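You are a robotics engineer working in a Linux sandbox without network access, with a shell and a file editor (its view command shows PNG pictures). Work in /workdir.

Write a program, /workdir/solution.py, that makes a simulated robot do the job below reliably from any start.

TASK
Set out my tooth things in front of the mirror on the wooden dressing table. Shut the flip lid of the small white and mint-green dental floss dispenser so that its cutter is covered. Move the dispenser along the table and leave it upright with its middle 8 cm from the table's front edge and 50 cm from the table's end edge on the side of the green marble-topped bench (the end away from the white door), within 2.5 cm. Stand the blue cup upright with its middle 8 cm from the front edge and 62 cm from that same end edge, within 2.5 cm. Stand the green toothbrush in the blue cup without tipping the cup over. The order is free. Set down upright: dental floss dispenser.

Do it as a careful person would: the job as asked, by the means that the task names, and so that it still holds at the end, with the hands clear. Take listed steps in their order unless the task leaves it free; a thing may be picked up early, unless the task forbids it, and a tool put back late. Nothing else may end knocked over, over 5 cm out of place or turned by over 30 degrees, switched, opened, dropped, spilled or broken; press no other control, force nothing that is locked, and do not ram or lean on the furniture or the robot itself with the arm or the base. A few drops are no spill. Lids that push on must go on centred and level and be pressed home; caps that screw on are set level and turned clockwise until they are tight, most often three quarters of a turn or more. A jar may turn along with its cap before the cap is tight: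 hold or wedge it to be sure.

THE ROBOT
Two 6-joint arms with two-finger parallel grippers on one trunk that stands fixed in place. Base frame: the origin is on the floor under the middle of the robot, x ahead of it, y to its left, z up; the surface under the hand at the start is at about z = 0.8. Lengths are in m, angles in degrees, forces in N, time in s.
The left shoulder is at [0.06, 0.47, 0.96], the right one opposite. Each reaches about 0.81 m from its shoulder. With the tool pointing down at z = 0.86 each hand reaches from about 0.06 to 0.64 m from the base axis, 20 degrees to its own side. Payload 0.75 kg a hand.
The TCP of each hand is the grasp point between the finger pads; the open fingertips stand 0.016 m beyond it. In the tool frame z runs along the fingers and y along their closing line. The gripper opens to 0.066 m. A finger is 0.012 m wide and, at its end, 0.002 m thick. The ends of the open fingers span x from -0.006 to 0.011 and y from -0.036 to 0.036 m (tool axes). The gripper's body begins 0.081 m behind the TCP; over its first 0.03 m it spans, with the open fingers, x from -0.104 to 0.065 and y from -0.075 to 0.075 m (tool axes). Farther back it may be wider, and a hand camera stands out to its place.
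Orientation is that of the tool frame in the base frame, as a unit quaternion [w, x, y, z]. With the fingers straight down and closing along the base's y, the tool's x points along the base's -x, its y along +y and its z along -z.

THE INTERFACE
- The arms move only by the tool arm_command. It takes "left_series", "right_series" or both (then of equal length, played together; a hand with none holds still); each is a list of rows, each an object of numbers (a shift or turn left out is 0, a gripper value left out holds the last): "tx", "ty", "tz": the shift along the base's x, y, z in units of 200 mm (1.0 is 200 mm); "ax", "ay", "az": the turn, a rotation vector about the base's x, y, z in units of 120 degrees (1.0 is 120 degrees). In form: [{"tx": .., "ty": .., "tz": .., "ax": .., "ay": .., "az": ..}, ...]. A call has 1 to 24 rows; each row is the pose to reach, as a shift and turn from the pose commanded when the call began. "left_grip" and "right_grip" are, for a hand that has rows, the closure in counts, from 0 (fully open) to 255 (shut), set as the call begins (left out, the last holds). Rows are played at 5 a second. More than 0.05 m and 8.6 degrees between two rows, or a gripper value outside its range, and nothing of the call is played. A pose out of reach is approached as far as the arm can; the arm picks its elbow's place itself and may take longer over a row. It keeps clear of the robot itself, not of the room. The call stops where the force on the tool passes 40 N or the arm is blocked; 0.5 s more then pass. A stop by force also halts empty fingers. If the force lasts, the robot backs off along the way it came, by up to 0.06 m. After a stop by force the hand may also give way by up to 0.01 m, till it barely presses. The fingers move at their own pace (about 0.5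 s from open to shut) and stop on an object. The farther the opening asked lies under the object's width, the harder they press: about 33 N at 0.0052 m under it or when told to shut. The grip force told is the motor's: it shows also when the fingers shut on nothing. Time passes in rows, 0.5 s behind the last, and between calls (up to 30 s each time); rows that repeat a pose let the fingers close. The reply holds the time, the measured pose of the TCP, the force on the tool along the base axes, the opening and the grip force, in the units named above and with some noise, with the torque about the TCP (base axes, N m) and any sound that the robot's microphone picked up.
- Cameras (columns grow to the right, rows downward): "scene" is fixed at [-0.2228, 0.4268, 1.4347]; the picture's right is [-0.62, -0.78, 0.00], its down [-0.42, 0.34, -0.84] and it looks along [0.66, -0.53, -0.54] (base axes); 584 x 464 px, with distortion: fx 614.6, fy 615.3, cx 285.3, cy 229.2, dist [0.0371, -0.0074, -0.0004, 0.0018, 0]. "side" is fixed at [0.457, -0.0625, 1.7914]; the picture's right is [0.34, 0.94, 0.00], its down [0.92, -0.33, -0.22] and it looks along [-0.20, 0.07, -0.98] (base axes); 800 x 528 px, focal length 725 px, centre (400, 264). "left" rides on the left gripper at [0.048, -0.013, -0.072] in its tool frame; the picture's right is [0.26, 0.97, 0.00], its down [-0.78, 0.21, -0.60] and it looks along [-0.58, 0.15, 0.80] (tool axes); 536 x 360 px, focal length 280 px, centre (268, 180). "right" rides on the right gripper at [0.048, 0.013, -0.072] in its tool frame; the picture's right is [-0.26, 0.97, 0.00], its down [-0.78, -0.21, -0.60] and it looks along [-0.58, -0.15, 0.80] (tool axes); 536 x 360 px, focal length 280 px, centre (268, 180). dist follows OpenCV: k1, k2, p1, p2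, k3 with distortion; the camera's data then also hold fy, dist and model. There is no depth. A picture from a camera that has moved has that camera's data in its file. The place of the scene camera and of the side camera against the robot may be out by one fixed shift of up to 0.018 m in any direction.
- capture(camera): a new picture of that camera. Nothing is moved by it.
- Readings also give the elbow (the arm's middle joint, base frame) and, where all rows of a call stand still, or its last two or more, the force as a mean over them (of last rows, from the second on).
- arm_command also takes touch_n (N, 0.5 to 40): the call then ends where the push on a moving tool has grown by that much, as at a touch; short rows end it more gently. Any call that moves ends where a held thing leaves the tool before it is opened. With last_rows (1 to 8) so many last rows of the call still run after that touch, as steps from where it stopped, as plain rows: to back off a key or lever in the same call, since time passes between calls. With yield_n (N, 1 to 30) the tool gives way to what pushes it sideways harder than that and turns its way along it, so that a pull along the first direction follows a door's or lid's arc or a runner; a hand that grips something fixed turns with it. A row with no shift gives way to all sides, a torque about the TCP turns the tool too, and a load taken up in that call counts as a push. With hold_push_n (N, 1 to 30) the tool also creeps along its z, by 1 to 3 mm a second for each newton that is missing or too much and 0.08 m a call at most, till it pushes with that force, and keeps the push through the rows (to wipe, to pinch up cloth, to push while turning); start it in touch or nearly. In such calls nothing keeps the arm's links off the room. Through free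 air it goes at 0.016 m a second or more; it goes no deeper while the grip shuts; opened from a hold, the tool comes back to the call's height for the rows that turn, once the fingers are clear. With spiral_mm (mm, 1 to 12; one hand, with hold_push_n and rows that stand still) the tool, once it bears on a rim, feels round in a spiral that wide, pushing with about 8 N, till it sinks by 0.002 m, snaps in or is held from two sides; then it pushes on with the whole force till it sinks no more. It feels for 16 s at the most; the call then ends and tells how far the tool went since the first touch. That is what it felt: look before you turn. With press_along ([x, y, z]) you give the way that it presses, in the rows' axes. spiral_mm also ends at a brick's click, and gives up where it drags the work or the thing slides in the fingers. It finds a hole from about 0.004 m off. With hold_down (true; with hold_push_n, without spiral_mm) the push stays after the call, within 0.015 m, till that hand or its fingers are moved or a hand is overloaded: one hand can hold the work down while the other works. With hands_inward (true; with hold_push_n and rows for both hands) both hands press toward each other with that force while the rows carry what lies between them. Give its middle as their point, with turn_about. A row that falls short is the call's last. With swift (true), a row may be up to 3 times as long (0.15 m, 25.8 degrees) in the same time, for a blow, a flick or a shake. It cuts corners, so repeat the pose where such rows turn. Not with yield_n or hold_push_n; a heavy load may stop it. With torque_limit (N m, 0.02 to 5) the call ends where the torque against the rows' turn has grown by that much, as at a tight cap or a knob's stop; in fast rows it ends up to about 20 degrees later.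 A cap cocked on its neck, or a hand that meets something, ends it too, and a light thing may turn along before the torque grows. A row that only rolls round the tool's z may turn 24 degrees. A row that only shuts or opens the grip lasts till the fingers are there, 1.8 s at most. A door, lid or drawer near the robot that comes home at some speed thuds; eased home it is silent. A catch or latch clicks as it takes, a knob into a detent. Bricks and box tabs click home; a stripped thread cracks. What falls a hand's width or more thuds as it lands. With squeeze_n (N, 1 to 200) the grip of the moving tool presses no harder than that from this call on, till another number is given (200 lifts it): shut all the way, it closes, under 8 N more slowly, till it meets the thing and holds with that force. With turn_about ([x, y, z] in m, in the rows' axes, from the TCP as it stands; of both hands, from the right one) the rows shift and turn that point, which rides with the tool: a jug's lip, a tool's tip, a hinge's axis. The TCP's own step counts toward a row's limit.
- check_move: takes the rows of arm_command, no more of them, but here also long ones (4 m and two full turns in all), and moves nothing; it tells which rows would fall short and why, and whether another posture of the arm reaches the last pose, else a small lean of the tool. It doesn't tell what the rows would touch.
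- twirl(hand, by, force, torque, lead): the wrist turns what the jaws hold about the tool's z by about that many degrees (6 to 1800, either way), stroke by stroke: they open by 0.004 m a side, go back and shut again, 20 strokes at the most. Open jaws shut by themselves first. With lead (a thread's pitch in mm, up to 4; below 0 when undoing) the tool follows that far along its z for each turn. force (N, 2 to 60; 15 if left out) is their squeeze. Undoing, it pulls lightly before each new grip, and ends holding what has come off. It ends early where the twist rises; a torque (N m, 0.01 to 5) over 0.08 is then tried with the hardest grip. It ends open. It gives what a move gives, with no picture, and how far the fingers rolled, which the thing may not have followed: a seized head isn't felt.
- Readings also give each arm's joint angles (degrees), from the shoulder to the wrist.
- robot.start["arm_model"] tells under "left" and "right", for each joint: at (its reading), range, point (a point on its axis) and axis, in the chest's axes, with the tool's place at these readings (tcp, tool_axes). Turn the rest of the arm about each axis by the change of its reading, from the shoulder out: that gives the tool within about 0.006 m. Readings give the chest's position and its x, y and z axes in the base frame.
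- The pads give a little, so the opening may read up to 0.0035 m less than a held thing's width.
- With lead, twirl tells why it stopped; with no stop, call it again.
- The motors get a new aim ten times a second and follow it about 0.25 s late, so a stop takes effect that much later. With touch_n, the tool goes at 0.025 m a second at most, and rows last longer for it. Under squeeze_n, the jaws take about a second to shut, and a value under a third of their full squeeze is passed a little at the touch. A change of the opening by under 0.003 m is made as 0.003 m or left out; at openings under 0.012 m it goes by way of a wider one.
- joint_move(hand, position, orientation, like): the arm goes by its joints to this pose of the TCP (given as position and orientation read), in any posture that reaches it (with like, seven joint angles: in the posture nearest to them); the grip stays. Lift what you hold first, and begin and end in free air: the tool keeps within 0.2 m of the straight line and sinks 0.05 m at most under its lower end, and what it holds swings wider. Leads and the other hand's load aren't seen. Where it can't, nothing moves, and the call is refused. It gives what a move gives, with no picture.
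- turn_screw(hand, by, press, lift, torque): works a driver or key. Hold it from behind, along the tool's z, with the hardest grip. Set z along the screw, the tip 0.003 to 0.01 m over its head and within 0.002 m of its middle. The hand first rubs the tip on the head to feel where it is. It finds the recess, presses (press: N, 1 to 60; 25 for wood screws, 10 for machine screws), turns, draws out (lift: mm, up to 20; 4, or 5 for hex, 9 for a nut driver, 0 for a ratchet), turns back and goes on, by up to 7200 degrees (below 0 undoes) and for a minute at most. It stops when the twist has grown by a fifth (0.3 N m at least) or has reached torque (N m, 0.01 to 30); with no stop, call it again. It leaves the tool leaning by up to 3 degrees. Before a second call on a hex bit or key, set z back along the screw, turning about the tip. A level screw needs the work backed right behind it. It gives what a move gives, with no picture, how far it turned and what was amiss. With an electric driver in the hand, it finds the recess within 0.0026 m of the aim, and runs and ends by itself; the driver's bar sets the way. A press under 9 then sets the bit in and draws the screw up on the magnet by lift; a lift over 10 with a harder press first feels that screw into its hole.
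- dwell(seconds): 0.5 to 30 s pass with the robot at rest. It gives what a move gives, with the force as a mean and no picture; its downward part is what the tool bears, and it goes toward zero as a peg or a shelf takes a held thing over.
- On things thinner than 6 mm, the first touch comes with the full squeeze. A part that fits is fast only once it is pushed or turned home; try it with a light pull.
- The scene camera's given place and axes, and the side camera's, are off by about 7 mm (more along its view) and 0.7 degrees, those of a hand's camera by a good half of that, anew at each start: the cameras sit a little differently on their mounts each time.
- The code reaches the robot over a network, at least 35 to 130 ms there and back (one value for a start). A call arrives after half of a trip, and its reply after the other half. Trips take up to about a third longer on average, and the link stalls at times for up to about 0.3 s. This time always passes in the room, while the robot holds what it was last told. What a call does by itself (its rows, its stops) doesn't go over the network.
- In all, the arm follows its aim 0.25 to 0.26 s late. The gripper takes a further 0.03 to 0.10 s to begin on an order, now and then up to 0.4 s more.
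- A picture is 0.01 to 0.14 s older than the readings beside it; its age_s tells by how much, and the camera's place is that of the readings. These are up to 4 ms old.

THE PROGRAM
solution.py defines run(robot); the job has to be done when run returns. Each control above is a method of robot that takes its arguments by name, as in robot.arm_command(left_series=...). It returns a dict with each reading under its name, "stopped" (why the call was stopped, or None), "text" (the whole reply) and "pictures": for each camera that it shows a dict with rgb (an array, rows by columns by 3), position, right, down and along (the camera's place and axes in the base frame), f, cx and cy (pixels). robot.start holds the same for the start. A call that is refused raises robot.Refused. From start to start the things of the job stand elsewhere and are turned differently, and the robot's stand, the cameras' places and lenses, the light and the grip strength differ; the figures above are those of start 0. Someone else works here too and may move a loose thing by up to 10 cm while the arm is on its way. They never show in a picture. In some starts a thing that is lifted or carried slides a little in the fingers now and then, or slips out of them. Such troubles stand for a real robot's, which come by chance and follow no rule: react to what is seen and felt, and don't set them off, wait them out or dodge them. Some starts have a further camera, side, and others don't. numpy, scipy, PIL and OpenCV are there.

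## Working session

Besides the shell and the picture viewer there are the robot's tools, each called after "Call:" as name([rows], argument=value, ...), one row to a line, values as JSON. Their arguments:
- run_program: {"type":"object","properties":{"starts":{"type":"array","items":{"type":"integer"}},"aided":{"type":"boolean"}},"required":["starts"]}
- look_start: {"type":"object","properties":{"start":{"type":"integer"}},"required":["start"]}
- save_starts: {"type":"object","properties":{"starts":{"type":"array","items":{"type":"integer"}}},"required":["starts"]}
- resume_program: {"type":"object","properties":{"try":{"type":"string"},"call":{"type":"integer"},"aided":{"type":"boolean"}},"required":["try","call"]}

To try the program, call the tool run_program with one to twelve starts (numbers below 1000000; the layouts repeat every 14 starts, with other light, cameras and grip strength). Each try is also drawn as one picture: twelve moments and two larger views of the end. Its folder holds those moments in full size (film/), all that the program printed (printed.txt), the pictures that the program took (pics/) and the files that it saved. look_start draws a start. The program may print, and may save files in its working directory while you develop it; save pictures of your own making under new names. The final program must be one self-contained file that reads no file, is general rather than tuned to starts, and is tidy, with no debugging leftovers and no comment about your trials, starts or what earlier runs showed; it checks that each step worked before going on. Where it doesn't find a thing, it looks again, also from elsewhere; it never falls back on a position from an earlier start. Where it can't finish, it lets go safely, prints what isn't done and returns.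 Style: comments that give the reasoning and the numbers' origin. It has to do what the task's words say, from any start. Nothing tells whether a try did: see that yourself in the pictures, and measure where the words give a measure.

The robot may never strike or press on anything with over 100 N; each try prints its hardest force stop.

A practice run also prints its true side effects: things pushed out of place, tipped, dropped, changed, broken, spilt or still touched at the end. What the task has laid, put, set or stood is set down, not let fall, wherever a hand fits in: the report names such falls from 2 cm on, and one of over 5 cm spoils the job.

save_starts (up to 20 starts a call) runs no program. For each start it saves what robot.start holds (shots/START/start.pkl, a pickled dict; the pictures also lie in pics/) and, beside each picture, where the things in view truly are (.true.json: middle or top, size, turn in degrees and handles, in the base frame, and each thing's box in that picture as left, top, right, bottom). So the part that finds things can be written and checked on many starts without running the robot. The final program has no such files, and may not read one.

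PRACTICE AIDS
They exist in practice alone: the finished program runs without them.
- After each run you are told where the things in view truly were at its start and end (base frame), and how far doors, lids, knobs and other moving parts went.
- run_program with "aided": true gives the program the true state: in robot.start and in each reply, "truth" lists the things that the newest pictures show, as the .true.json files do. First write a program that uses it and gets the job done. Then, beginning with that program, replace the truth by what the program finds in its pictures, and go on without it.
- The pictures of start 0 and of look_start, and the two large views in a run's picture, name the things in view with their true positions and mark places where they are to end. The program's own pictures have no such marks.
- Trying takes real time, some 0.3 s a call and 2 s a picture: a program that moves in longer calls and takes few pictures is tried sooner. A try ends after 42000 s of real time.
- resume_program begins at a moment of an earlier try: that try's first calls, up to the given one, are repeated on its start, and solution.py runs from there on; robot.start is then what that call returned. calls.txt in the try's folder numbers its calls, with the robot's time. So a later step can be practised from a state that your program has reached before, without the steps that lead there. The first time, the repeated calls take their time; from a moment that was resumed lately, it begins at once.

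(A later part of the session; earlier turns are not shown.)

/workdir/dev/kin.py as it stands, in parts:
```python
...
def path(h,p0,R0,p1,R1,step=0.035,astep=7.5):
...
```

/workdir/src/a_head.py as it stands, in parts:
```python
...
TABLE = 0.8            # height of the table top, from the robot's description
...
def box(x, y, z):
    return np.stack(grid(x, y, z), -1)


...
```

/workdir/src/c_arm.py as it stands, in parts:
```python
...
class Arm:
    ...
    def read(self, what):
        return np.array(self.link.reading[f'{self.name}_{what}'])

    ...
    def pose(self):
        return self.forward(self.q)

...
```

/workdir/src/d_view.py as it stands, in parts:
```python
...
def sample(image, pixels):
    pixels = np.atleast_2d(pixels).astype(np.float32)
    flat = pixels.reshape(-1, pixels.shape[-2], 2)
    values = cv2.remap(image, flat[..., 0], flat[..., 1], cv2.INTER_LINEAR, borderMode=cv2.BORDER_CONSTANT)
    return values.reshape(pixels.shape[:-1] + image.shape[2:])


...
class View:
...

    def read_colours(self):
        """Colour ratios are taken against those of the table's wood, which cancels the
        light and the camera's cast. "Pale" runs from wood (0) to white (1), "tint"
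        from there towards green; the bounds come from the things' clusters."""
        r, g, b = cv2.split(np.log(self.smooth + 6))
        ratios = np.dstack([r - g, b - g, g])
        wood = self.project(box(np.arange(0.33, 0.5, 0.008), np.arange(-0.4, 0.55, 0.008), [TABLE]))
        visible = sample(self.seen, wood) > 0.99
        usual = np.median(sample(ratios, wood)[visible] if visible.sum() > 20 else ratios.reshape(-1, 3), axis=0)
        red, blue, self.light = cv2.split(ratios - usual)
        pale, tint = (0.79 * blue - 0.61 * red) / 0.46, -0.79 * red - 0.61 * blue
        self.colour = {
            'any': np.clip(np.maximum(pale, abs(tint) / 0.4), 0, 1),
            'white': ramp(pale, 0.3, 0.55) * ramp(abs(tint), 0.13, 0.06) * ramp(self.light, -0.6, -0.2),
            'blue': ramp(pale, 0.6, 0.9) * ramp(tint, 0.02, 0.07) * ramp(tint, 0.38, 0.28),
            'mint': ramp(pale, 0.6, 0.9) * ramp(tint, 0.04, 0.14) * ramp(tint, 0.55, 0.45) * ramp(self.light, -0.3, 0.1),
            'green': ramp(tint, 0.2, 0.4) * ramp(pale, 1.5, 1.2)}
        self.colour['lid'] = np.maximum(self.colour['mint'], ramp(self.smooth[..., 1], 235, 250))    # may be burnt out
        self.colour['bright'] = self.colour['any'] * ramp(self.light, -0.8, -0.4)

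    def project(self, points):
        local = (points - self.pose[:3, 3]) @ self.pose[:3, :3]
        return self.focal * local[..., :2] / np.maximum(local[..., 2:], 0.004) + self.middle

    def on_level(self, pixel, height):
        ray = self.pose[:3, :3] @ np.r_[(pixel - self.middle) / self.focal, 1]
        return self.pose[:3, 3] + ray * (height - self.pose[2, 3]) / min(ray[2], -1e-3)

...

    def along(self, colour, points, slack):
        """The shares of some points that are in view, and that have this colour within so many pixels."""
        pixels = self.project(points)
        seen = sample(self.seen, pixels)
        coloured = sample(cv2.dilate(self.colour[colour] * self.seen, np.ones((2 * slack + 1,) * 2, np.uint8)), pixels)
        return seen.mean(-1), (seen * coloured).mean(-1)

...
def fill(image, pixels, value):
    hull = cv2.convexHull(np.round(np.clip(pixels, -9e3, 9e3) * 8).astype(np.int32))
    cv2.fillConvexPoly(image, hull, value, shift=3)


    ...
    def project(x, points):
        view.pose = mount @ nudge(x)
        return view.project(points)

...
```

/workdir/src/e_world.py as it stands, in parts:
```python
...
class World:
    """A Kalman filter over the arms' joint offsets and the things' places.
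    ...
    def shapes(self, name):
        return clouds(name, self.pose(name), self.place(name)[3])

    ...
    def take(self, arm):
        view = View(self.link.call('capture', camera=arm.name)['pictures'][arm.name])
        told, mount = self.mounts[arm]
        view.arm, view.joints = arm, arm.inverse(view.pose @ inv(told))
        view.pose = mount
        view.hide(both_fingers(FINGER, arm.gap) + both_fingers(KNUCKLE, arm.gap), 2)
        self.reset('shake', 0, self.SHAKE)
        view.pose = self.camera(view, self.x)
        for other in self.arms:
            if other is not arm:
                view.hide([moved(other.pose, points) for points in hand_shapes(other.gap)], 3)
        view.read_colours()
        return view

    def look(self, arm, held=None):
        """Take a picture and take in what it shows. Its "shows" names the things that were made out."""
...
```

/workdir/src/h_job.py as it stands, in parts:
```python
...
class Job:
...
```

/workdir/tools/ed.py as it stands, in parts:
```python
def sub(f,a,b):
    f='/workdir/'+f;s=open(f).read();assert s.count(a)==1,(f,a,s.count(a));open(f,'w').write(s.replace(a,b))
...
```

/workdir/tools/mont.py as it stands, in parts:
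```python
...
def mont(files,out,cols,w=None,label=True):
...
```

Call:
run_program(starts=[0,2,5,11], aided=true)

```text
start 0: the program ran to its end; ended at 939 s after 399 calls; force stops 0; side effects: none; picture: runs/012_start0/film.png
truly, at the start (base frame, m): dental floss box lid middle [0.367, 0.019, 0.842], turned to 110.0 degrees (shut 0.0, open 130.0); dental floss box middle [0.382, 0.012, 0.818], turned 66.0 degrees; dressing table top [0.362, -0.06, 0.8], turned -90.0 degrees; rinse cup middle [0.378, -0.079, 0.843], turned -162.0 degrees; toothbrush middle [0.43, 0.141, 0.808], turned 100.0 degrees; curling iron switch middle [0.396, -0.23, 0.841], slid to 0.0 (shut 0.0, open 0.022); mirror face middle [0.623, 0.1, 1.035], turned to 0.0 degrees (shut 0.0, open 40.0); hair wax jar lid middle [0.4, 0.382, 0.843], turned -91.0 degrees; curling iron middle [0.513, -0.23, 0.821], turned 0.0 degrees; hair wax jar middle [0.4, 0.382, 0.823], turned -91.0 degrees; nail polish bottle cap middle [0.574, -0.078, 0.855], turned -85.0 degrees; nail polish bottle cap middle [0.574, -0.042, 0.855], turned -82.0 degrees; lighted mirror dial middle [0.586, 0.1, 0.835], turned to 0.0 degrees (shut 0.0, open 120.0); curling iron clamp middle [0.546, -0.23, 0.844], turned to -0.0 degrees (shut 0.0, open 25.0); nail polish bottle middle [0.574, -0.078, 0.825], turned -85.0 degrees; nail polish bottle middle [0.574, -0.042, 0.825], turned -82.0 degrees
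truly, at the end (base frame, m): dental floss box lid middle [0.335, 0.174, 0.842], turned to 110.1 degrees (shut 0.0, open 130.0); dental floss box middle [0.335, 0.157, 0.818], turned 0.0 degrees; dressing table top [0.362, -0.06, 0.8], turned -90.0 degrees; rinse cup middle [0.378, -0.079, 0.843], turned -162.0 degrees; toothbrush middle [0.43, 0.141, 0.808], turned 100.0 degrees; lipstick cap middle [0.36, 0.52, 0.847], turned -94.0 degrees; hair wax jar lid middle [0.4, 0.382, 0.843], turned -91.0 degrees; lipstick cap middle [0.391, 0.521, 0.847], turned -89.0 degrees; lipstick middle [0.36, 0.52, 0.832], turned -94.0 degrees; lipstick cap middle [0.42, 0.52, 0.847], turned -84.0 degrees; hair wax jar middle [0.4, 0.382, 0.823], turned -91.0 degrees; claw hair clip jaw middle [0.396, 0.462, 0.815], turned to -0.0 degrees (shut 0.0, open 38.0); lipstick middle [0.391, 0.521, 0.832], turned -89.0 degrees; hair dryer switch middle [0.393, -0.556, 0.843], slid to -0.0 (shut 0.0, open 0.024); claw hair clip middle [0.416, 0.461, 0.822], turned -92.0 degrees; lipstick middle [0.42, 0.52, 0.832], turned -84.0 degrees
truly, parts that move: dental floss box lid turns from 0 (shut) to 130 (open) degrees: 110 at the start, 110 to 110.1 on the way, 110.1 at the end; curling iron switch slides from 0 (shut) to 22 (open) mm: 0 at the start, 0 to 0 on the way, 0 at the end; mirror face turns from 0 (shut) to 40 (open) degrees: 0 at the start, 0 to 0 on the way, 0 at the end; lighted mirror dial turns from 0 (shut) to 120 (open) degrees: 0 at the start, 0 to 0 on the way, 0 at the end; curling iron clamp turns from 0 (shut) to 25 (open) degrees: -0 at the start, -0 to -0 on the way, -0 at the end; hair dryer switch slides from 0 (shut) to 24 (open) mm: -0 at the start, -0 to -0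 on the way, -0 at the end; center dresser drawer slides from 0 (shut) to 328 (open) mm: 0 at the start, 0 to 0 on the way, 0 at the end; heated roller set switch slides from 0 (shut) to 16 (open) mm: 0 at the start, 0 to 0 on the way, 0 at the end

start 2: the program ran to its end; ended at 833 s after 457 calls; force stops 0; side effects: none; picture: runs/012_start2/film.png
truly, at the start (base frame, m): dental floss box lid middle [0.352, -0.013, 0.842], turned to 110.0 degrees (shut 0.0, open 130.0); dental floss box middle [0.36, 0.001, 0.818], turned 149.0 degrees; dressing table top [0.362, -0.06, 0.8], turned -90.0 degrees; rinse cup middle [0.408, -0.091, 0.843], turned 111.0 degrees; toothbrush middle [0.443, 0.114, 0.808], turned 92.0 degrees; curling iron switch middle [0.396, -0.23, 0.841], slid to 0.0 (shut 0.0, open 0.022); curling iron middle [0.513, -0.23, 0.821], turned 0.0 degrees; mirror face middle [0.623, 0.1, 1.035], turned to 0.0 degrees (shut 0.0, open 40.0); hair wax jar lid middle [0.4, 0.382, 0.843], turned -91.0 degrees; nail polish bottle cap middle [0.574, -0.078, 0.855], turned -85.0 degrees; nail polish bottle cap middle [0.574, -0.042, 0.855], turned -82.0 degrees; curling iron clamp middle [0.546, -0.23, 0.844], turned to -0.0 degrees (shut 0.0, open 25.0); hair wax jar middle [0.4, 0.382, 0.823], turned -91.0 degrees; nail polish bottle middle [0.574, -0.078, 0.825], turned -85.0 degrees; lighted mirror dial middle [0.586, 0.1, 0.835], turned to 0.0 degrees (shut 0.0, open 120.0); nail polish bottle middle [0.574, -0.042, 0.825], turned -82.0 degrees
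truly, at the end (base frame, m): dental floss box lid middle [0.353, 0.139, 0.842], turned to 110.0 degrees (shut 0.0, open 130.0); dental floss box middle [0.353, 0.155, 0.818], turned 179.0 degrees; dressing table top [0.362, -0.06, 0.8], turned -90.0 degrees; rinse cup middle [0.408, -0.091, 0.843], turned 111.0 degrees; toothbrush middle [0.443, 0.114, 0.808], turned 92.0 degrees; lipstick cap middle [0.36, 0.52, 0.847], turned -94.0 degrees; hair wax jar lid middle [0.4, 0.382, 0.843], turned -91.0 degrees; lipstick cap middle [0.391, 0.521, 0.847], turned -89.0 degrees; lipstick middle [0.36, 0.52, 0.832], turned -94.0 degrees; lipstick cap middle [0.42, 0.52, 0.847], turned -84.0 degrees; hair wax jar middle [0.4, 0.382, 0.823], turned -91.0 degrees; claw hair clip jaw middle [0.396, 0.462, 0.815], turned to -0.0 degrees (shut 0.0, open 38.0); lipstick middle [0.391, 0.521, 0.832], turned -89.0 degrees; hair dryer switch middle [0.393, -0.556, 0.843], slid to -0.0 (shut 0.0, open 0.024); claw hair clip middle [0.416, 0.461, 0.822], turned -92.0 degrees; lipstick middle [0.42, 0.52, 0.832], turned -84.0 degrees
truly, parts that move: dental floss box lid turns from 0 (shut) to 130 (open) degrees: 110 at the start, 110 to 110 on the way, 110 at the end; curling iron switch slides from 0 (shut) to 22 (open) mm: 0 at the start, 0 to 0 on the way, 0 at the end; mirror face turns from 0 (shut) to 40 (open) degrees: 0 at the start, 0 to 0 on the way, 0 at the end; curling iron clamp turns from 0 (shut) to 25 (open) degrees: -0 at the start, -0 to -0 on the way, -0 at the end; lighted mirror dial turns from 0 (shut) to 120 (open) degrees: 0 at the start, 0 to 0 on the way, 0 at the end; hair dryer switch slides from 0 (shut) to 24 (open) mm: -0 at the start, -0 to -0 on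 the way, -0 at the end; center dresser drawer slides from 0 (shut) to 328 (open) mm: 0 at the start, 0 to 0 on the way, 0 at the end; heated roller set switch slides from 0 (shut) to 16 (open) mm: 0 at the start, 0 to 0 on the way, 0 at the end

start 5: the program ran to its end; ended at 1221 s after 560 calls; force stops 0; side effects: none; picture: runs/012_start5/film.png
truly, at the start (base frame, m): dental floss box lid middle [0.371, -0.114, 0.842], turned to 110.0 degrees (shut 0.0, open 130.0); dental floss box middle [0.357, -0.105, 0.818], turned -124.0 degrees; dressing table top [0.362, -0.11, 0.8], turned -90.0 degrees; rinse cup middle [0.44, -0.148, 0.843], turned -110.0 degrees; toothbrush middle [0.438, 0.137, 0.808], turned -85.0 degrees; curling iron switch middle [0.396, -0.28, 0.841], slid to 0.0 (shut 0.0, open 0.022); curling iron middle [0.513, -0.28, 0.821], turned 0.0 degrees; nail polish bottle cap middle [0.574, -0.128, 0.855], turned -85.0 degrees; mirror face middle [0.623, 0.05, 1.035], turned to 0.0 degrees (shut 0.0, open 40.0); nail polish bottle cap middle [0.574, -0.092, 0.855], turned -82.0 degrees; curling iron clamp middle [0.546, -0.28, 0.844], turned to -0.0 degrees (shut 0.0, open 25.0); nail polish bottle middle [0.574, -0.128, 0.825], turned -85.0 degrees; nail polish bottle cap middle [0.61, -0.128, 0.855], turned -81.0 degrees; nail polish bottle middle [0.574, -0.092, 0.825], turned -82.0 degrees; nail polish bottle cap middle [0.61, -0.093, 0.855], turned -94.0 degrees; hair wax jar lid middle [0.4, 0.332, 0.843], turned -91.0 degrees
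truly, at the end (base frame, m): dental floss box lid middle [0.352, 0.089, 0.842], turned to 110.0 degrees (shut 0.0, open 130.0); dental floss box middle [0.352, 0.105, 0.818], turned 180.0 degrees; dressing table top [0.362, -0.11, 0.8], turned -90.0 degrees; rinse cup middle [0.44, -0.148, 0.843], turned -110.0 degrees; toothbrush middle [0.438, 0.137, 0.808], turned -85.0 degrees; lipstick cap middle [0.36, 0.47, 0.847], turned -94.0 degrees; lipstick middle [0.36, 0.47, 0.832], turned -94.0 degrees; hair wax jar lid middle [0.4, 0.332, 0.843], turned -91.0 degrees; claw hair clip jaw middle [0.396, 0.412, 0.815], turned to -0.0 degrees (shut 0.0, open 38.0); curling iron switch middle [0.396, -0.28, 0.841], slid to 0.0 (shut 0.0, open 0.022); hair wax jar middle [0.4, 0.332, 0.823], turned -91.0 degrees; claw hair clip middle [0.416, 0.411, 0.822], turned -92.0 degrees; hair dryer switch middle [0.393, -0.606, 0.843], slid to -0.0 (shut 0.0, open 0.024); hair dryer middle [0.434, -0.552, 0.837], turned -90.0 degrees; curling iron middle [0.513, -0.28, 0.821], turned 0.0 degrees; curling iron clamp middle [0.546, -0.28, 0.844], turned to -0.0 degrees (shut 0.0, open 25.0)
truly, parts that move: dental floss box lid turns from 0 (shut) to 130 (open) degrees: 110 at the start, 110 to 110 on the way, 110 at the end; curling iron switch slides from 0 (shut) to 22 (open) mm: 0 at the start, 0 to 0 on the way, 0 at the end; mirror face turns from 0 (shut) to 40 (open) degrees: 0 at the start, 0 to 0 on the way, 0 at the end; curling iron clamp turns from 0 (shut) to 25 (open) degrees: -0 at the start, -0 to -0 on the way, -0 at the end; hair dryer switch slides from 0 (shut) to 24 (open) mm: -0 at the start, -0 to -0 on the way, -0 at the end; lighted mirror dial turns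 from 0 (shut) to 120 (open) degrees: 0 at the start, 0 to 0 on the way, 0 at the end; center dresser drawer slides from 0 (shut) to 328 (open) mm: 0 at the start, 0 to 0 on the way, 0 at the end; heated roller set switch slides from 0 (shut) to 16 (open) mm: 0 at the start, 0 to 0 on the way, 0 at the end

start 11: the program ran to its end; ended at 999 s after 409 calls; force stops 0; side effects: none; picture: runs/012_start11/film.png
truly, at the start (base frame, m): dental floss box lid middle [0.301, -0.071, 0.842], turned to 110.0 degrees (shut 0.0, open 130.0); dental floss box middle [0.317, -0.07, 0.818], turned 93.0 degrees; dressing table top [0.362, -0.16, 0.8], turned -90.0 degrees; rinse cup middle [0.431, -0.189, 0.843], turned 5.0 degrees; toothbrush middle [0.436, 0.083, 0.808], turned -112.0 degrees; curling iron switch middle [0.396, -0.33, 0.841], slid to 0.0 (shut 0.0, open 0.022); curling iron middle [0.513, -0.33, 0.821], turned 0.0 degrees; curling iron clamp middle [0.546, -0.33, 0.844], turned to -0.0 degrees (shut 0.0, open 25.0); nail polish bottle cap middle [0.574, -0.178, 0.855], turned -85.0 degrees; nail polish bottle cap middle [0.574, -0.142, 0.855], turned -82.0 degrees; nail polish bottle cap middle [0.61, -0.178, 0.855], turned -81.0 degrees; nail polish bottle middle [0.574, -0.178, 0.825], turned -85.0 degrees; hair wax jar lid middle [0.4, 0.282, 0.843], turned -91.0 degrees; nail polish bottle cap middle [0.61, -0.143, 0.855], turned -94.0 degrees; nail polish bottle middle [0.574, -0.142, 0.825], turned -82.0 degrees; curling iron cord middle [0.548, -0.379, 0.809]
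truly, at the end (base frame, m): dental floss box lid middle [0.351, 0.044, 0.842], turned to 110.0 degrees (shut 0.0, open 130.0); dental floss box middle [0.351, 0.06, 0.818], turned 179.0 degrees; dressing table top [0.362, -0.16, 0.8], turned -90.0 degrees; rinse cup middle [0.431, -0.189, 0.843], turned 5.0 degrees; toothbrush middle [0.436, 0.083, 0.808], turned -112.0 degrees; lipstick cap middle [0.36, 0.42, 0.847], turned -94.0 degrees; lipstick cap middle [0.391, 0.421, 0.847], turned -89.0 degrees; lipstick middle [0.36, 0.42, 0.832], turned -94.0 degrees; lipstick cap middle [0.42, 0.42, 0.847], turned -84.0 degrees; lipstick middle [0.391, 0.421, 0.832], turned -89.0 degrees; lipstick middle [0.42, 0.42, 0.832], turned -84.0 degrees; hair wax jar lid middle [0.4, 0.282, 0.843], turned -91.0 degrees; eye shadow compact lid middle [0.39, 0.482, 0.815], turned to -0.0 degrees (shut 0.0, open 115.0); claw hair clip jaw middle [0.396, 0.362, 0.815], turned to -0.0 degrees (shut 0.0, open 38.0); curling iron switch middle [0.396, -0.33, 0.841], slid to 0.0 (shut 0.0, open 0.022); claw hair clip middle [0.416, 0.361, 0.822], turned -92.0 degrees
truly, parts that move: dental floss box lid turns from 0 (shut) to 130 (open) degrees: 110 at the start, 110 to 110 on the way, 110 at the end; curling iron switch slides from 0 (shut) to 22 (open) mm: 0 at the start, 0 to 0 on the way, 0 at the end; curling iron clamp turns from 0 (shut) to 25 (open) degrees: -0 at the start, -0 to -0 on the way, -0 at the end; mirror face turns from 0 (shut) to 40 (open) degrees: 0 at the start, 0 to 0 on the way, 0 at the end; lighted mirror dial turns from 0 (shut) to 120 (open) degrees: 0 at the start, 0 to 0 on the way, 0 at the end; heated roller set switch slides from 0 (shut) to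 16 (open) mm: 0 at the start, 0 to 0 on the way, 0 at the end; claw hair clip jaw turns from 0 (shut) to 38 (open) degrees: -0 at the start, -0 to -0 on the way, -0 at the end; eye shadow compact lid turns from 0 (shut) to 115 (open) degrees: -0 at the start, -0 to -0 on the way, -0 at the end
```

```bash
cd /workdir; cut -c1-260 runs/012_start0/dev.txt | head -50; grep -c TROUBLE runs/012_start*/dev.txt; grep TROUBLE runs/012_start*/dev.txt | cut -d']' -f2 | sort | uniq -c
```

```text
[38] surveyed {'dispenser': array([ 352.0,  158.0]), 'cup': array([ 352.0,   38.0])} [ 0.4  0.2  0.0 -0.1  0.7  0.8  1.2  0.5 -0.4 -1.3 -2.0 -0.1] 9s 
    cup [380.5 -75.7   0.0   0.0  -0.0] [0.378, -0.079, 0.843] -162.0 0 
    dispenser [ 383.3   15.3   66.1  107.9    0.0] [0.382, 0.012, 0.818] 66.0 0 
    brush [430.2 143.3 100.6  -5.9   0.0] [0.43, 0.141, 0.808] 100.0 0
[38] == shut_lid
[38] plan dispenser 1s left head -24 tilt 30 to [ 332.0  160.0  818.0    0.0] lift 28
[43]  look left 1s  dispenser [ 383.2   15.3   66.1  107.9    0.0] [0.382, 0.012, 0.818] 66.0 0
[45]  look left 2s  dispenser [ 383.2   15.3   66.1  107.9    0.0] [0.382, 0.012, 0.818] 66.0 0
[51] grip left dispenser gap 0.0389 err [-1.9 -1.0  0.4]
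[64]  look left 0s  dispenser [335.2 158.1  -0.2 108.0  -0.0] [0.335, 0.157, 0.818] 0.0 0 | brush [429.8 143.7 100.6  -3.6   0.0] [0.43, 0.141, 0.808] 100.0 0
[64] == shut_lid
[71]  look right 2s  dispenser [335.3 158.9  -0.4 108.4  -0.0] [0.335, 0.157, 0.818] 0.0 0
[76]  look left 0s  brush [429.5 144.3 100.7  -3.3   0.0] [0.43, 0.141, 0.808] 100.0 0
[79]  look right 1s lost:{'dispenser'} 
[79] TROUBLE the dispenser is not where it was
[81] == find dispenser
[88]  look left 1s  cup [380.2 -76.0   0.0   0.0   0.0] [0.378, -0.079, 0.843] -162.0 0 | dispenser [ 334.9  159.9    0.3  109.4    0.0] [0.335, 0.157, 0.818] 0.0 0 | brush [429.7 144.1 100.7  -3.2   0.0] [0.43, 0.141, 0.808] 100.0 0
[88] == shut_lid
[92]  look right 2s lost:{'dispenser'} 
[92] TROUBLE the dispenser is not where it was
[94] == find dispenser
[98]  look left 1s  cup [380.2 -76.1   0.0   0.0   0.0] [0.378, -0.079, 0.843] -162.0 0 | dispenser [335.1 159.7 360.3 109.6  -0.0] [0.335, 0.157, 0.818] 0.0 0 | brush [429.8 144.0 100.6  -3.1   0.0] [0.43, 0.141, 0.808] 100.0 0
[98] == shut_lid
[102]  look right 2s lost:{'dispenser'} 
[102] TROUBLE the dispenser is not where it was
[104] == find dispenser
[108]  look left 1s  cup [380.3 -76.1   0.0   0.0   0.0] [0.378, -0.079, 0.843] -162.0 0 | dispenser [ 335.2  159.9    0.3  109.4    0.0] [0.335, 0.157, 0.818] 0.0 0 | brush [429.9 143.9 100.6  -3.1   0.0] [0.43, 0.141, 0.808] 100.0 0
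[108] == shut_lid
[112]  look right 1s lost:{'dispenser'} 
[112] TROUBLE the dispenser is not where it was
[114] == find dispenser
[118]  look left 1s  cup [380.3 -76.1   0.0   0.0   0.0] [0.378, -0.079, 0.843] -162.0 0 | dispenser [ 335.3  159.8    0.3  109.5    0.0] [0.335, 0.157, 0.818] 0.0 0 | brush [430.0 143.9 100.6  -3.0   0.0] [0.43, 0.141, 0.808] 100.0 0
[118] == shut_lid
[122]  look right 1s lost:{'dispenser'} 
[122] TROUBLE the dispenser is not where it was
[124] == find dispenser
[128]  look left 1s  cup [380.4 -76.1   0.0   0.0   0.0] [0.378, -0.079, 0.843] -162.0 0 | dispenser [335.2 159.9 360.3 109.6  -0.0] [0.335, 0.157, 0.818] 0.0 0 | brush [430.0 143.8 100.6  -2.9   0.0] [0.43, 0.141, 0.808] 100.0 0
[128] == shut_lid
[132]  look right 1s lost:{'dispenser'} 
[132] TROUBLE the dispenser is not where it was
[134] == find dispenser
[138]  look left 1s  cup [380.4 -76.1   0.0   0.0   0.0] [0.378, -0.079, 0.843] -162.0 0 | dispenser [335.4 159.8   0.4 109.3  -0.0] [0.335, 0.157, 0.818] 0.0 0 | brush [430.1 143.8 100.6  -2.8   0.0] [0.43, 0.141, 0.808] 100.0 0
[138] == shut_lid
[142]  look right 1s lost:{'dispenser'} 
[142] TROUBLE the dispenser is not where it was
[144] == find dispenser
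[148]  look left 1s  cup [380.4 -76.1   0.0   0.0   0.0] [0.378, -0.079, 0.843] -162.0 0 | dispenser [ 335.2  159.8    0.2  109.3    0.0] [0.335, 0.157, 0.818] 0.0 0 | brush [430.1 143.8 100.6  -2.8   0.0] [0.43, 0.141, 0.808] 100.0 0
[148] == shut_lid
[152]  look right 2s lost:{'dispenser'} 
[152] TROUBLE the dispenser is not where it was
runs/012_start0/dev.txt:29
runs/012_start11/dev.txt:29
runs/012_start2/dev.txt:29
runs/012_start5/dev.txt:29
     30  TROUBLE the cup is not where it was
     86  TROUBLE the dispenser is not where it was
```

```bash
cd /workdir; cat tools/mont.py; cat tools/cmap.py; ls runs/012_start0/pics | head -50; for s in 2 5 11; do echo; cut -c1-220 runs/012_start$s/dev.txt | head -22; done
```

```text
import sys,cv2,numpy as np
def mont(files,out,cols,w=None,label=True):
    ims=[]
    for f in files:
        im=cv2.imread(f) if isinstance(f,str) else f
        if im is None: continue
        if w: im=cv2.resize(im,(w,int(im.shape[0]*w/im.shape[1])),interpolation=cv2.INTER_AREA if w<im.shape[1] else cv2.INTER_CUBIC)
        if label and isinstance(f,str): cv2.putText(im,f[-34:],(3,12),0,0.42,(0,255,255),1)
        ims.append(im)
    H=max(i.shape[0] for i in ims);W=max(i.shape[1] for i in ims)
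    rows=(len(ims)+cols-1)//cols
    o=np.zeros((rows*H,cols*W,3),np.uint8)
    for k,i in enumerate(ims):
        r,c=divmod(k,cols);o[r*H:r*H+i.shape[0],c*W:c*W+i.shape[1]]=i
    cv2.imwrite(out,o)
if __name__=='__main__':
    mont(sys.argv[4:],sys.argv[1],int(sys.argv[2]),int(sys.argv[3]))
import sys,glob,json
exec(''.join(open(f).read() for f in sorted(glob.glob('src/[a-d]_*.py'))))
sys.path.insert(0,'tools');from mont import mont
ims=[]
for f in sys.argv[1:]:
    im=cv2.imread(f);v=View(dict(rgb=im[:,:,::-1],f=280,cx=0,cy=0,position=[0,0,0],right=[1,0,0],down=[0,1,0],along=[0,0,1]));c=v.colour
    ims+=[im,np.uint8(np.dstack([c['any']]*3)*255),np.uint8(np.dstack([c['blue'],np.maximum(c['green'],c['mint']*.6),c['white']])*255)]
mont(ims,'view/a.png',3)
000_left.json
000_left.png
000_right.json
000_right.png
000_scene.json
000_scene.png
000_side.json
000_side.png
001_left.json
001_left.png
002_right.json
002_right.png
006_left.json
006_left.png
009_left.json
009_left.png
011_left.json
011_left.png
015_left.json
015_left.png
019_left.json
019_left.png
022_left.json
022_left.png
024_left.json
024_left.png
027_left.json
027_left.png
029_left.json
029_left.png
033_right.json
033_right.png
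036_right.json
036_right.png
038_right.json
038_right.png
042_right.json
042_right.png
046_right.json
046_right.png
049_right.json
049_right.png
055_left.json
055_left.png
057_left.json
057_left.png
065_left.json
065_left.png
071_left.json
071_left.png

[38] surveyed {'dispenser': array([ 348.0,  158.0]), 'cup': array([ 348.0,   38.0])} [-0.3  0.5 -0.3  1.2  1.5  0.8  1.6  0.5 -0.2 -3.7 -0.0  0.9] 7s 
    brush [438.8 113.3  91.9  -3.3   0.0] [0.443, 0.114, 0.808] 92.0 0 
    cup [404.9 -90.6   0.0   0.0   0.0] [0.408, -0.091, 0.843] 111.0 0 
    dispenser [356.5   1.3 149.8 109.0  -0.0] [0.36, 0.001, 0.818] 149.0 0
[38] == shut_lid
[38] plan dispenser 1s left head -120 tilt 15 to [ 348.0  158.0  818.0  180.0] lift 14
[44]  look left 0s  dispenser [356.4   1.5 149.8 108.7  -0.0] [0.36, 0.001, 0.818] 149.0 0
[46]  look left 0s  dispenser [356.2   1.7 149.7 108.3  -0.0] [0.36, 0.001, 0.818] 149.0 0
[49] grip left dispenser gap 0.039 err [-0.4  0.3  0.4]
[61]  look left 0s  cup [404.7 -89.9   0.0   0.0   0.0] [0.408, -0.091, 0.843] 111.0 0 | dispenser [349.4 155.9 180.0 108.1  -0.0] [0.353, 0.155, 0.818] 179.0 0 | brush [438.6 114.7  91.9  -2.0   0.0] [0.443, 0.114, 0.80
[61] == shut_lid
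[63]  look left 1s  dispenser [ 349.7  155.6  179.7  107.4    0.0] [0.353, 0.155, 0.818] 179.0 0 | brush [439.0 115.0  91.9  -1.8   0.0] [0.443, 0.114, 0.808] 92.0 0
[68]  look right 2s  dispenser [350.2 156.2 179.8 108.0  -0.0] [0.353, 0.155, 0.818] 179.0 0 | brush [439.5 115.5  92.1  -1.6   0.0] [0.443, 0.114, 0.808] 92.0 0
[71]  look left 1s lost:{'dispenser', 'cup'} 
[71] TROUBLE the cup is not where it was
[73] == find cup
[79]  look right 1s lost:{'dispenser'} cup [405.7 -90.1   0.0   0.0   0.0] [0.408, -0.091, 0.843] 111.0 0 | brush [439.4 115.3  92.1  -1.6   0.0] [0.443, 0.114, 0.808] 92.0 0
[79] == find dispenser
[84]  look left 1s  dispenser [ 349.4  157.0  179.9  111.2    0.0] [0.353, 0.155, 0.818] 179.0 0 | brush [439.4 115.4  92.1  -1.5   0.0] [0.443, 0.114, 0.808] 92.0 0
[84] == shut_lid
[89]  look left 2s lost:{'dispenser'} brush [439.2 115.5  92.1  -1.5   0.0] [0.443, 0.114, 0.808] 92.0 0
[89] TROUBLE the dispenser is not where it was

[38] surveyed {'dispenser': array([ 346.0,  106.0]), 'cup': array([346.0, -14.0])} [-0.4  0.0  0.4  0.7  0.6  1.8 -1.3 -0.3  0.6  3.9  1.6 -3.9] 9s 
    dispenser [ 349.6 -102.4  235.5  111.0   -0.0] [0.357, -0.105, 0.818] -124.0 0 
    brush [431.5 139.9 273.9   3.7  -0.0] [0.438, 0.137, 0.808] -85.0 0 
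    cup [ 432.2 -145.9    0.0    0.0    0.0] [0.44, -0.148, 0.843] -110.0 0
[38] == shut_lid
[38] plan dispenser 1s left head -35 tilt 30 to [ 346.0  106.0  818.0  180.0] lift 28
[43]  look left 0s  dispenser [ 349.9 -103.6  235.5  110.7   -0.0] [0.357, -0.105, 0.818] -124.0 0
[45]  look left 0s  dispenser [ 350.1 -104.3  235.5  110.4   -0.0] [0.357, -0.105, 0.818] -124.0 0
[49] grip left dispenser gap 0.039 err [-0.4 -1.1 -1.8]
[62]  look left 2s  dispenser [ 345.6  105.5 -180.1  110.1    0.0] [0.352, 0.105, 0.818] 180.0 0
[62] == shut_lid
[64]  look left 2s  dispenser [ 345.6  105.3 -180.2  109.6    0.0] [0.352, 0.105, 0.818] 180.0 0
[69]  look right 1s lost:{'dispenser'} brush [432.4 138.0 273.9   3.6  -0.0] [0.438, 0.137, 0.808] -85.0 0
[69] TROUBLE the dispenser is not where it was
[71] == find dispenser
[78]  look left 1s  cup [ 433.1 -147.7    0.0    0.0   -0.0] [0.44, -0.148, 0.843] -110.0 0 | dispenser [ 347.0  105.3  179.7  108.6    0.0] [0.352, 0.105, 0.818] 180.0 0 | brush [432.2 138.2 273.9   3.5  -0.0] [0.438, 0
[78] == shut_lid
[83]  look left 2s  dispenser [ 346.4  104.7  179.6  105.4    0.0] [0.352, 0.105, 0.818] 180.0 0
[86]  look right 1s lost:{'dispenser'} brush [431.8 137.7 273.9   3.6  -0.0] [0.438, 0.137, 0.808] -85.0 0
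[86] TROUBLE the dispenser is not where it was
[88] == find dispenser
[95]  look left 1s  cup [ 433.0 -148.0    0.0    0.0   -0.0] [0.44, -0.148, 0.843] -110.0 0 | dispenser [ 346.8  104.8  179.8  108.0    0.0] [0.352, 0.105, 0.818] 180.0 0 | brush [431.8 137.8 273.9   3.4  -0.0] [0.438, 0

[38] surveyed {'dispenser': array([ 352.0,   60.0]), 'cup': array([352.0, -60.0])} [ 0.3  0.0 -0.4 -0.2  0.6 -4.0 -1.4  0.0  0.2  3.6 -0.7  4.4] 8s 
    cup [ 433.3 -186.3    0.0    0.0    0.0] [0.431, -0.189, 0.843] 5.0 0 
    dispenser [319.5 -67.2  92.7 110.5  -0.0] [0.317, -0.07, 0.818] 93.0 0 
    brush [ 438.6   86.0  248.3    2.2    0.0] [0.436, 0.083, 0.808] -112.0 0
[38] == shut_lid
[38] plan dispenser 1s right head 3 tilt 15 to [ 352.0   60.0  818.0  180.0] lift 14
[42]  look right 0s  dispenser [319.5 -66.9  92.9 109.4   0.0] [0.317, -0.07, 0.818] 93.0 0
[44]  look right 0s  dispenser [319.4 -66.9  93.0 108.9   0.0] [0.317, -0.07, 0.818] 93.0 0
[49] grip right dispenser gap 0.039 err [-0.3  0.8 -0.1]
[61]  look right 0s  dispenser [ 353.6   62.8  179.5  108.9    0.0] [0.351, 0.06, 0.818] 179.0 0 | brush [ 438.5   85.3  248.2    2.4    0.0] [0.436, 0.083, 0.808] -112.0 0
[61] == shut_lid
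[67]  look left 1s lost:{'cup', 'dispenser'} 
[67] TROUBLE the cup is not where it was
[69] == find cup
[75]  look right 1s lost:{'dispenser'} cup [ 432.9 -186.8    0.0    0.0    0.0] [0.431, -0.189, 0.843] 5.0 0
[75] == find dispenser
[77]  look right 1s  dispenser [ 353.9   63.4  179.6  112.3    0.0] [0.351, 0.06, 0.818] 179.0 0 | brush [ 438.5   85.3  248.2    2.4    0.0] [0.436, 0.083, 0.808] -112.0 0
[77] == shut_lid
[81]  look left 1s lost:{'cup', 'dispenser'} 
[81] TROUBLE the cup is not where it was
[83] == find cup
[87]  look right 1s lost:{'dispenser'} cup [ 432.5 -186.6    0.0    0.0    0.0] [0.431, -0.189, 0.843] 5.0 0
```

```bash
cd /workdir; cat > tools/replay.py <<'EOF'
# replay single looks of a run:  replay.py RUN call [call ...]
import sys,glob,pickle
exec(''.join(open(f).read() for f in sorted(glob.glob('/workdir/src/[a-h]_*.py'))))
sys.path.insert(0,'/workdir/tools');from mont import mont
np.set_printoptions(precision=2,suppress=True,linewidth=220)
_cache={}
class Fake:
    def __init__(s,start): s.start=start
    def capture(s,camera): return s.reply
def load(run):
    if run not in _cache:
        LOG=pickle.load(open(f'/workdir/runs/{run}/log.pkl','rb'));ST=pickle.load(open(f'/workdir/runs/{run}/states.pkl','rb'))
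        _cache[run]=LOG,ST,Job(Fake(LOG[0][2]))
    return _cache[run]
def at(run,i):
    LOG,ST,job=load(run)
    job.link.reading=dict(LOG[0][2])
    for k in range(1,i): job.link.reading.update(LOG[k][2])
    W=job.world;s=ST[i];W.x=s['x'].copy();W.covariance=s['covariance'].copy();W.known=set(s['known']);W.in_cup=s['in_cup']
    for a in job.arms: a.offsets=W.x[W.SLOT[a.name]]
    job.link.robot.reply=LOG[i][2]
    arm=job.arms[LOG[i][1]['camera']=='right']
    return job,W,arm
def truth(run,i):
    LOG=load(run)[0];T={}
    for k in range(i+1): T.update({t['name']:t for t in LOG[k][2].get('truth',[]) or []})
    return T
def draw(view,shapes,col=(0,0,255),im=None):
    im=np.ascontiguousarray(view.rgb[:,:,::-1]) if im is None else im
    for s in shapes:
        if ((s-view.pose[:3,3])@view.pose[:3,2]).min()>0.004:
            h=cv2.convexHull(np.round(view.project(s)*8).astype(np.int32));cv2.polylines(im,[h],True,col,1,cv2.LINE_AA,3)
    return im
def maps(v):
    c=v.colour;s=0.35+0.65*v.seen[...,None]
    return [np.uint8(np.dstack([c['any']*s[...,0],c['any']*s[...,0],np.maximum(c['any']*s[...,0],0.3*(1-v.seen))])*255),np.uint8(np.dstack([c['blue'],np.maximum(c['green'],c['mint']*.6),c['white']])*255*s)]
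if __name__=='__main__':
    ims=[]
    for a in sys.argv[1:]:
        if 'start' in a: run=a;continue
        job,W,arm=at(run,int(a))
        v=W.take(arm);im=draw(v,[s for n in W.known for s in W.shapes(n)]);ims+=[im]+maps(v)
        job,W,arm=at(run,int(a))
        _s=World.sight
        def sight(self,view,name):
            r=_s(self,view,name);print(a,name,r,np.array(self.info)[:3].tolist() and np.array(self.info)[:3]);return r
        World.sight=sight;v=W.look(arm);World.sight=_s;print(v.shows,W.known)
    mont(ims,'/workdir/view/a.png',3)
EOF
python3 tools/replay.py 012_start0 79 92 012_start2 71 012_start11 67
```

```text
79 cup False []
79 dispenser False [[ 1.    0.28 -0.    0.34  0.16 -0.    1.9  -0.  ]]
79 brush False [[ 0.19  1.03 -1.    0.42  0.14  1.79  0.   -0.  ]
 [ 0.71  0.39  0.22  0.42  0.22  1.62  0.    0.  ]
 [ 0.7   0.42  0.25  0.42  0.22  1.62  0.    0.  ]]
[] {'cup', 'brush'}
92 cup False []
92 dispenser False [[ 1.    0.47  0.34  0.33  0.16 -0.01  1.9  -0.  ]
 [ 1.    0.44  0.34  0.33  0.16 -0.01  1.89 -0.  ]
 [ 1.    0.45  0.31  0.33  0.19  3.28  1.92 -0.  ]]
92 brush False [[ 0.23  1.    0.17  0.43  0.14  1.76  0.   -0.  ]
 [ 0.22  1.    0.17  0.43  0.14  1.77  0.   -0.  ]
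 [ 0.25  0.9   0.18  0.43  0.14  1.77  0.   -0.  ]]
[] {'cup', 'brush'}
71 cup False [[ 0.62  0.   -0.4   0.41 -0.09  0.    0.    0.  ]]
71 dispenser False [[ 0.97  0.23 -0.4   0.35  0.15  3.14  1.86 -0.  ]]
71 brush False [[ 0.56  0.58 -0.03  0.44  0.11  1.62 -0.03  0.  ]]
[] {'brush'}
67 cup False [[ 1.    0.   -0.31  0.43 -0.19  0.    0.   -0.  ]]
67 dispenser False [[ 1.    0.31 -0.14  0.35  0.06  3.12  1.88  0.  ]]
67 brush False [[ 0.49  0.84  0.18  0.44  0.09  4.31  0.03 -0.  ]
 [ 0.53  0.78  0.21  0.44  0.08  4.29 -0.24 -0.  ]
 [ 0.52  0.82  0.2   0.44  0.08  4.29 -0.25 -0.  ]]
[] {'brush'}
```

View /workdir/view/a.png

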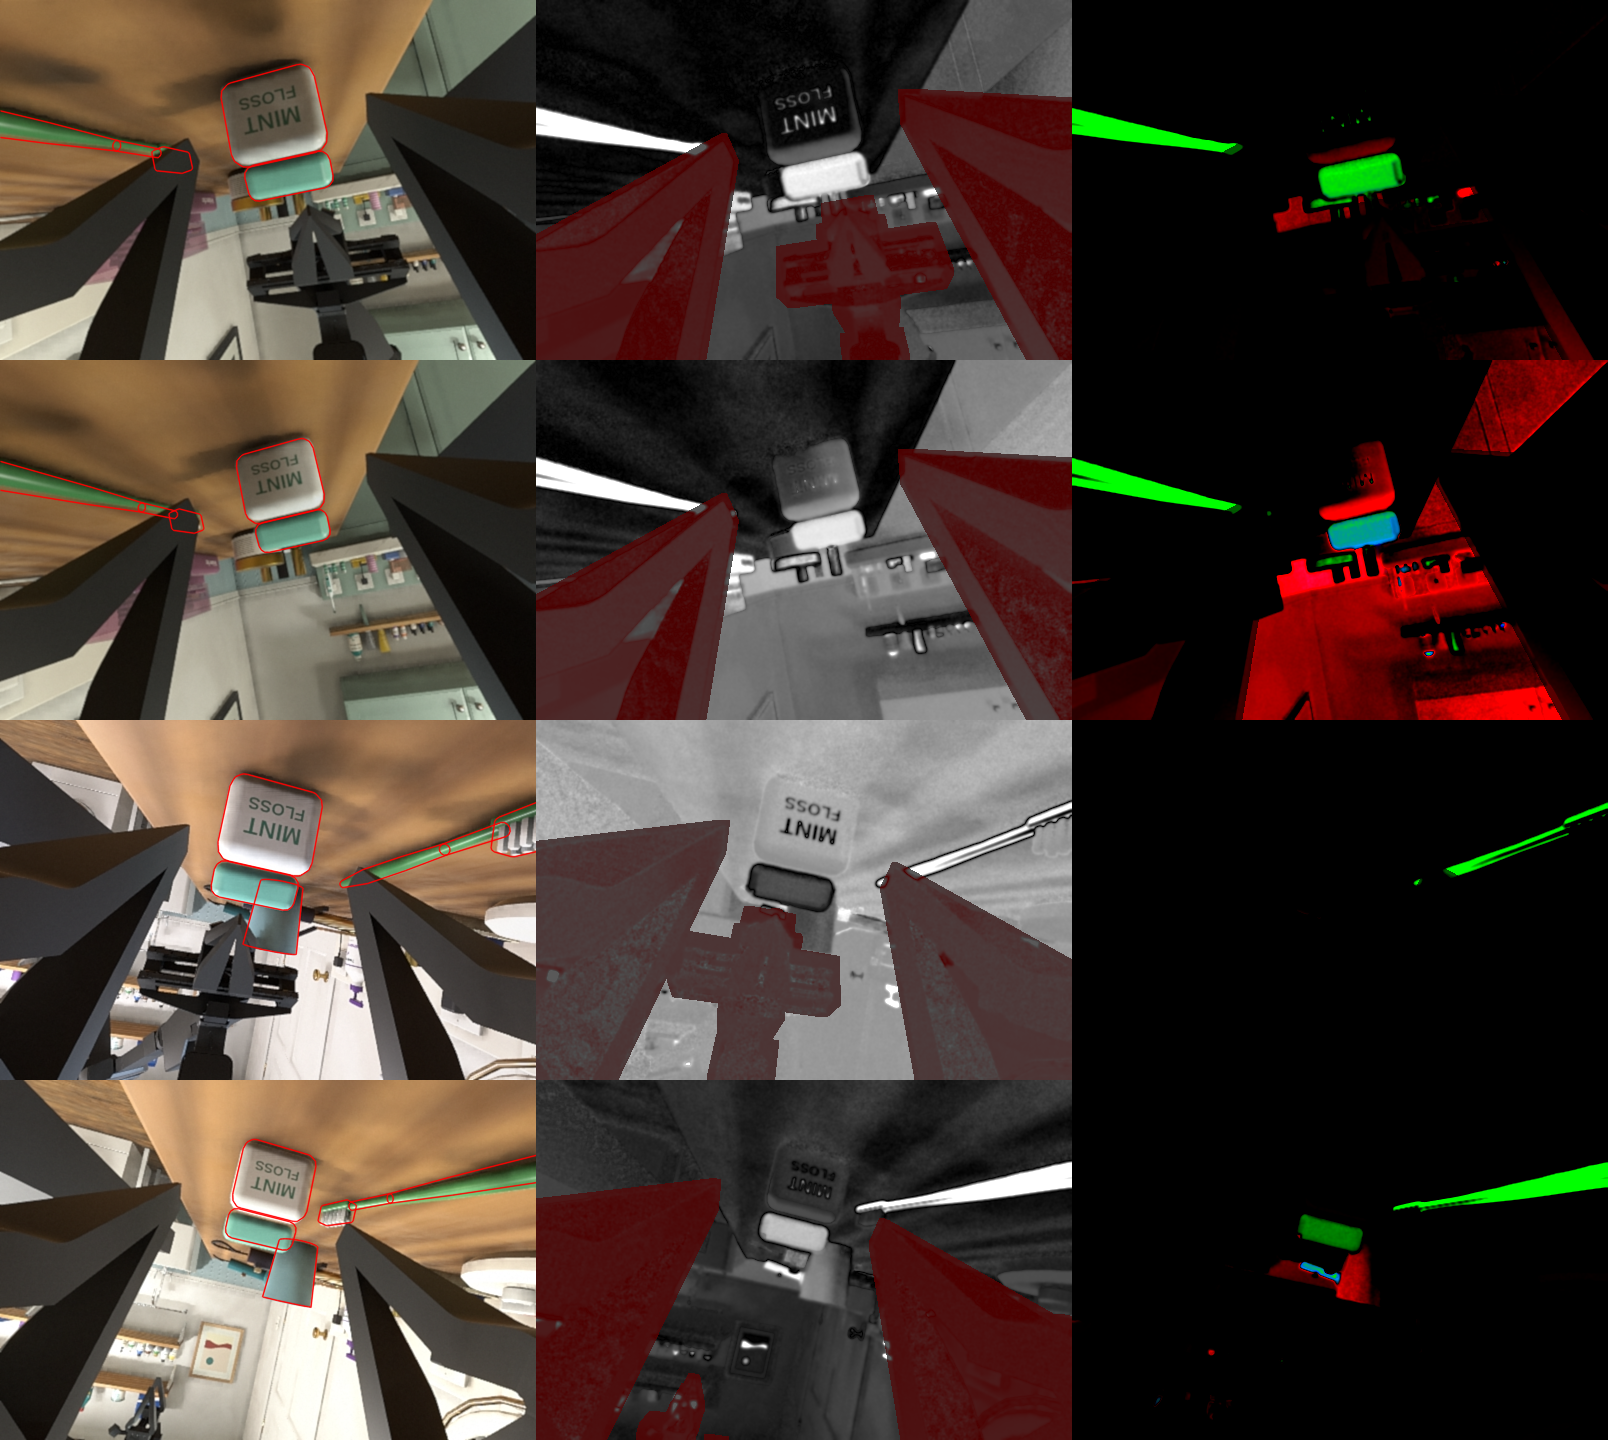

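```bash
cd /workdir; cat tools/ed.py; python3 - <<'EOF'
import sys;sys.path.insert(0,'tools');from ed import *
sub('d_view','''        wood = self.project(box(np.arange(0.33, 0.5, 0.008), np.arange(-0.4, 0.55, 0.008), [TABLE]))
        visible = sample(self.seen, wood) > 0.99
        usual = np.median(sample(ratios, wood)[visible] if visible.sum() > 20 else ratios.reshape(-1, 3), axis=0)
''','''        top = np.zeros(self.seen.shape, np.uint8)
        fill(top, self.project(before(self.pose, box(np.linspace(0.32, 0.52, 21), np.linspace(-0.4, 0.55, 96), [TABLE]))), 1)
        top = top * self.seen > 0
        usual = np.median(ratios[top] if top.sum() > 2000 else ratios[self.seen > 0], axis=0)
''')
EOF
```

```text
def sub(f,a,b):
    f='/workdir/'+f;s=open(f).read();assert s.count(a)==1,(f,a,s.count(a));open(f,'w').write(s.replace(a,b))
def cut(f,a,b,new):
    f='/workdir/'+f;s=open(f).read();assert s.count(a)==1,(f,a,s.count(a));i=s.index(a);j=s.index(b,i+1) if b else len(s);open(f,'w').write(s[:i]+new+s[j:])Traceback (most recent call last):
  File "<stdin>", line 2, in <module>
  File "/workdir/tools/ed.py", line 2, in sub
    f='/workdir/'+f;s=open(f).read();assert s.count(a)==1,(f,a,s.count(a));open(f,'w').write(s.replace(a,b))
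                      ~~~~^^^
FileNotFoundError: [Errno 2] No such file or directory: '/workdir/d_view'
```

```bash
cd /workdir; cat > tools/ed.py <<'EOF'
def _p(f): return '/workdir/'+(f if '/' in f else f'src/{f}.py')
def sub(f,a,b):
    f=_p(f);s=open(f).read();assert s.count(a)==1,(f,a,s.count(a));open(f,'w').write(s.replace(a,b))
def cut(f,a,b,new):
    f=_p(f);s=open(f).read();assert s.count(a)==1,(f,a,s.count(a));i=s.index(a);j=s.index(b,i+1) if b else len(s);open(f,'w').write(s[:i]+new+s[j:])
EOF
python3 - <<'EOF'
import sys;sys.path.insert(0,'tools');from ed import *
sub('d_view','''        wood = self.project(box(np.arange(0.33, 0.5, 0.008), np.arange(-0.4, 0.55, 0.008), [TABLE]))
        visible = sample(self.seen, wood) > 0.99
        usual = np.median(sample(ratios, wood)[visible] if visible.sum() > 20 else ratios.reshape(-1, 3), axis=0)
''','''        rows, columns = np.nonzero(self.seen * ~self.cover(things, 8))
        x, y, _ = self.on_level(np.c_[columns, rows], TABLE).T
        top = (abs(x - 0.42) < 0.11) & (abs(y - 0.05) < 0.5)        # within the robot's reach, this is table
        ratios_seen = ratios[rows, columns]
        usual = np.median(ratios_seen[top] if top.sum() > 2000 else ratios.reshape(-1, 3), axis=0)
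''')
sub('d_view','def read_colours(self):','def read_colours(self, things):')
cut('d_view','    def on_level(','    def along(','''    def on_level(self, pixels, height):
        rays = np.insert((pixels - self.middle) / self.focal, 2, 1, axis=-1) @ self.pose[:3, :3].T
        return self.pose[:3, 3] + rays * (height - self.pose[2, 3]) / np.minimum(rays[..., 2:], -1e-3)

    def cover(self, shapes, margin):
        """The pixels that these convex shapes cover."""
        mask = np.zeros(self.seen.shape, np.uint8)
        for points in shapes:
            if ((points - self.pose[:3, 3]) @ self.pose[:3, 2]).max() > 0.004:
                fill(mask, self.project(points), 1)
        return cv2.dilate(mask, np.ones((2 * margin + 1,) * 2, np.uint8)) > 0

    def hide(self, shapes, margin):
        self.seen[self.cover(shapes, margin)] = 0

''')
sub('e_world','view.read_colours()','view.read_colours([points for name in self.known for points in self.shapes(name)])')
EOF
python3 tools/replay.py 012_start0 79 92 012_start2 71 012_start11 67
```

```text
79 cup False []
79 dispenser True [[ 1.    0.66  0.59  0.34  0.16  0.    1.98 -0.  ]
 [ 0.89  0.6   0.5   0.34  0.16  3.35  0.7  -0.  ]
 [ 0.89  0.59  0.49  0.34  0.16  3.34  0.77 -0.  ]]
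79 brush False [[ 0.24  0.78 -1.    0.42  0.15  1.8   0.    0.  ]
 [ 0.22  0.84 -1.    0.42  0.15  1.8   0.    0.  ]
 [ 0.21  0.86 -1.    0.42  0.15  1.8   0.    0.  ]]
['dispenser'] {'cup', 'dispenser', 'brush'}
92 cup False []
92 dispenser True [[ 1.    0.69  0.63  0.33  0.16 -0.    1.91  0.  ]
 [ 1.    0.67  0.57  0.34  0.16  3.29  0.4  -0.  ]
 [ 1.    0.61  0.53  0.34  0.16  3.29  0.76 -0.  ]]
92 brush False [[ 0.22  1.    0.18  0.43  0.14  1.76  0.   -0.  ]
 [ 0.25  0.93  0.18  0.43  0.14  1.77  0.   -0.  ]
 [ 0.27  0.86  0.18  0.43  0.14  1.77  0.   -0.  ]]
['dispenser'] {'cup', 'dispenser', 'brush'}
71 cup False [[ 0.62  0.15 -0.01  0.41 -0.09  0.    0.    0.  ]]
71 dispenser True [[ 0.79  0.72  0.58  0.35  0.15  3.14  1.93 -0.  ]
 [ 0.84  0.59  0.53  0.35  0.16 -0.24  0.57 -0.  ]
 [ 0.82  0.58  0.53  0.35  0.16  5.99  0.54 -0.  ]]
71 brush True [[ 0.57  0.91  0.46  0.44  0.12  1.62 -0.    0.  ]]
['dispenser', 'brush'] {'cup', 'brush', 'dispenser'}
67 cup False [[ 1.    0.29  0.16  0.43 -0.19  0.    0.   -0.  ]]
67 dispenser True [[0.9  0.94 0.71 0.35 0.06 3.13 1.94 0.  ]]
67 brush True [[ 0.51  0.85  0.28  0.44  0.09  4.31  0.03  0.  ]
 [ 0.51  0.79  0.27  0.44  0.08  4.28 -0.22 -0.  ]
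 [ 0.5   0.82  0.27  0.44  0.08  4.28 -0.2  -0.  ]]
['dispenser', 'brush'] {'cup', 'dispenser', 'brush'}
```

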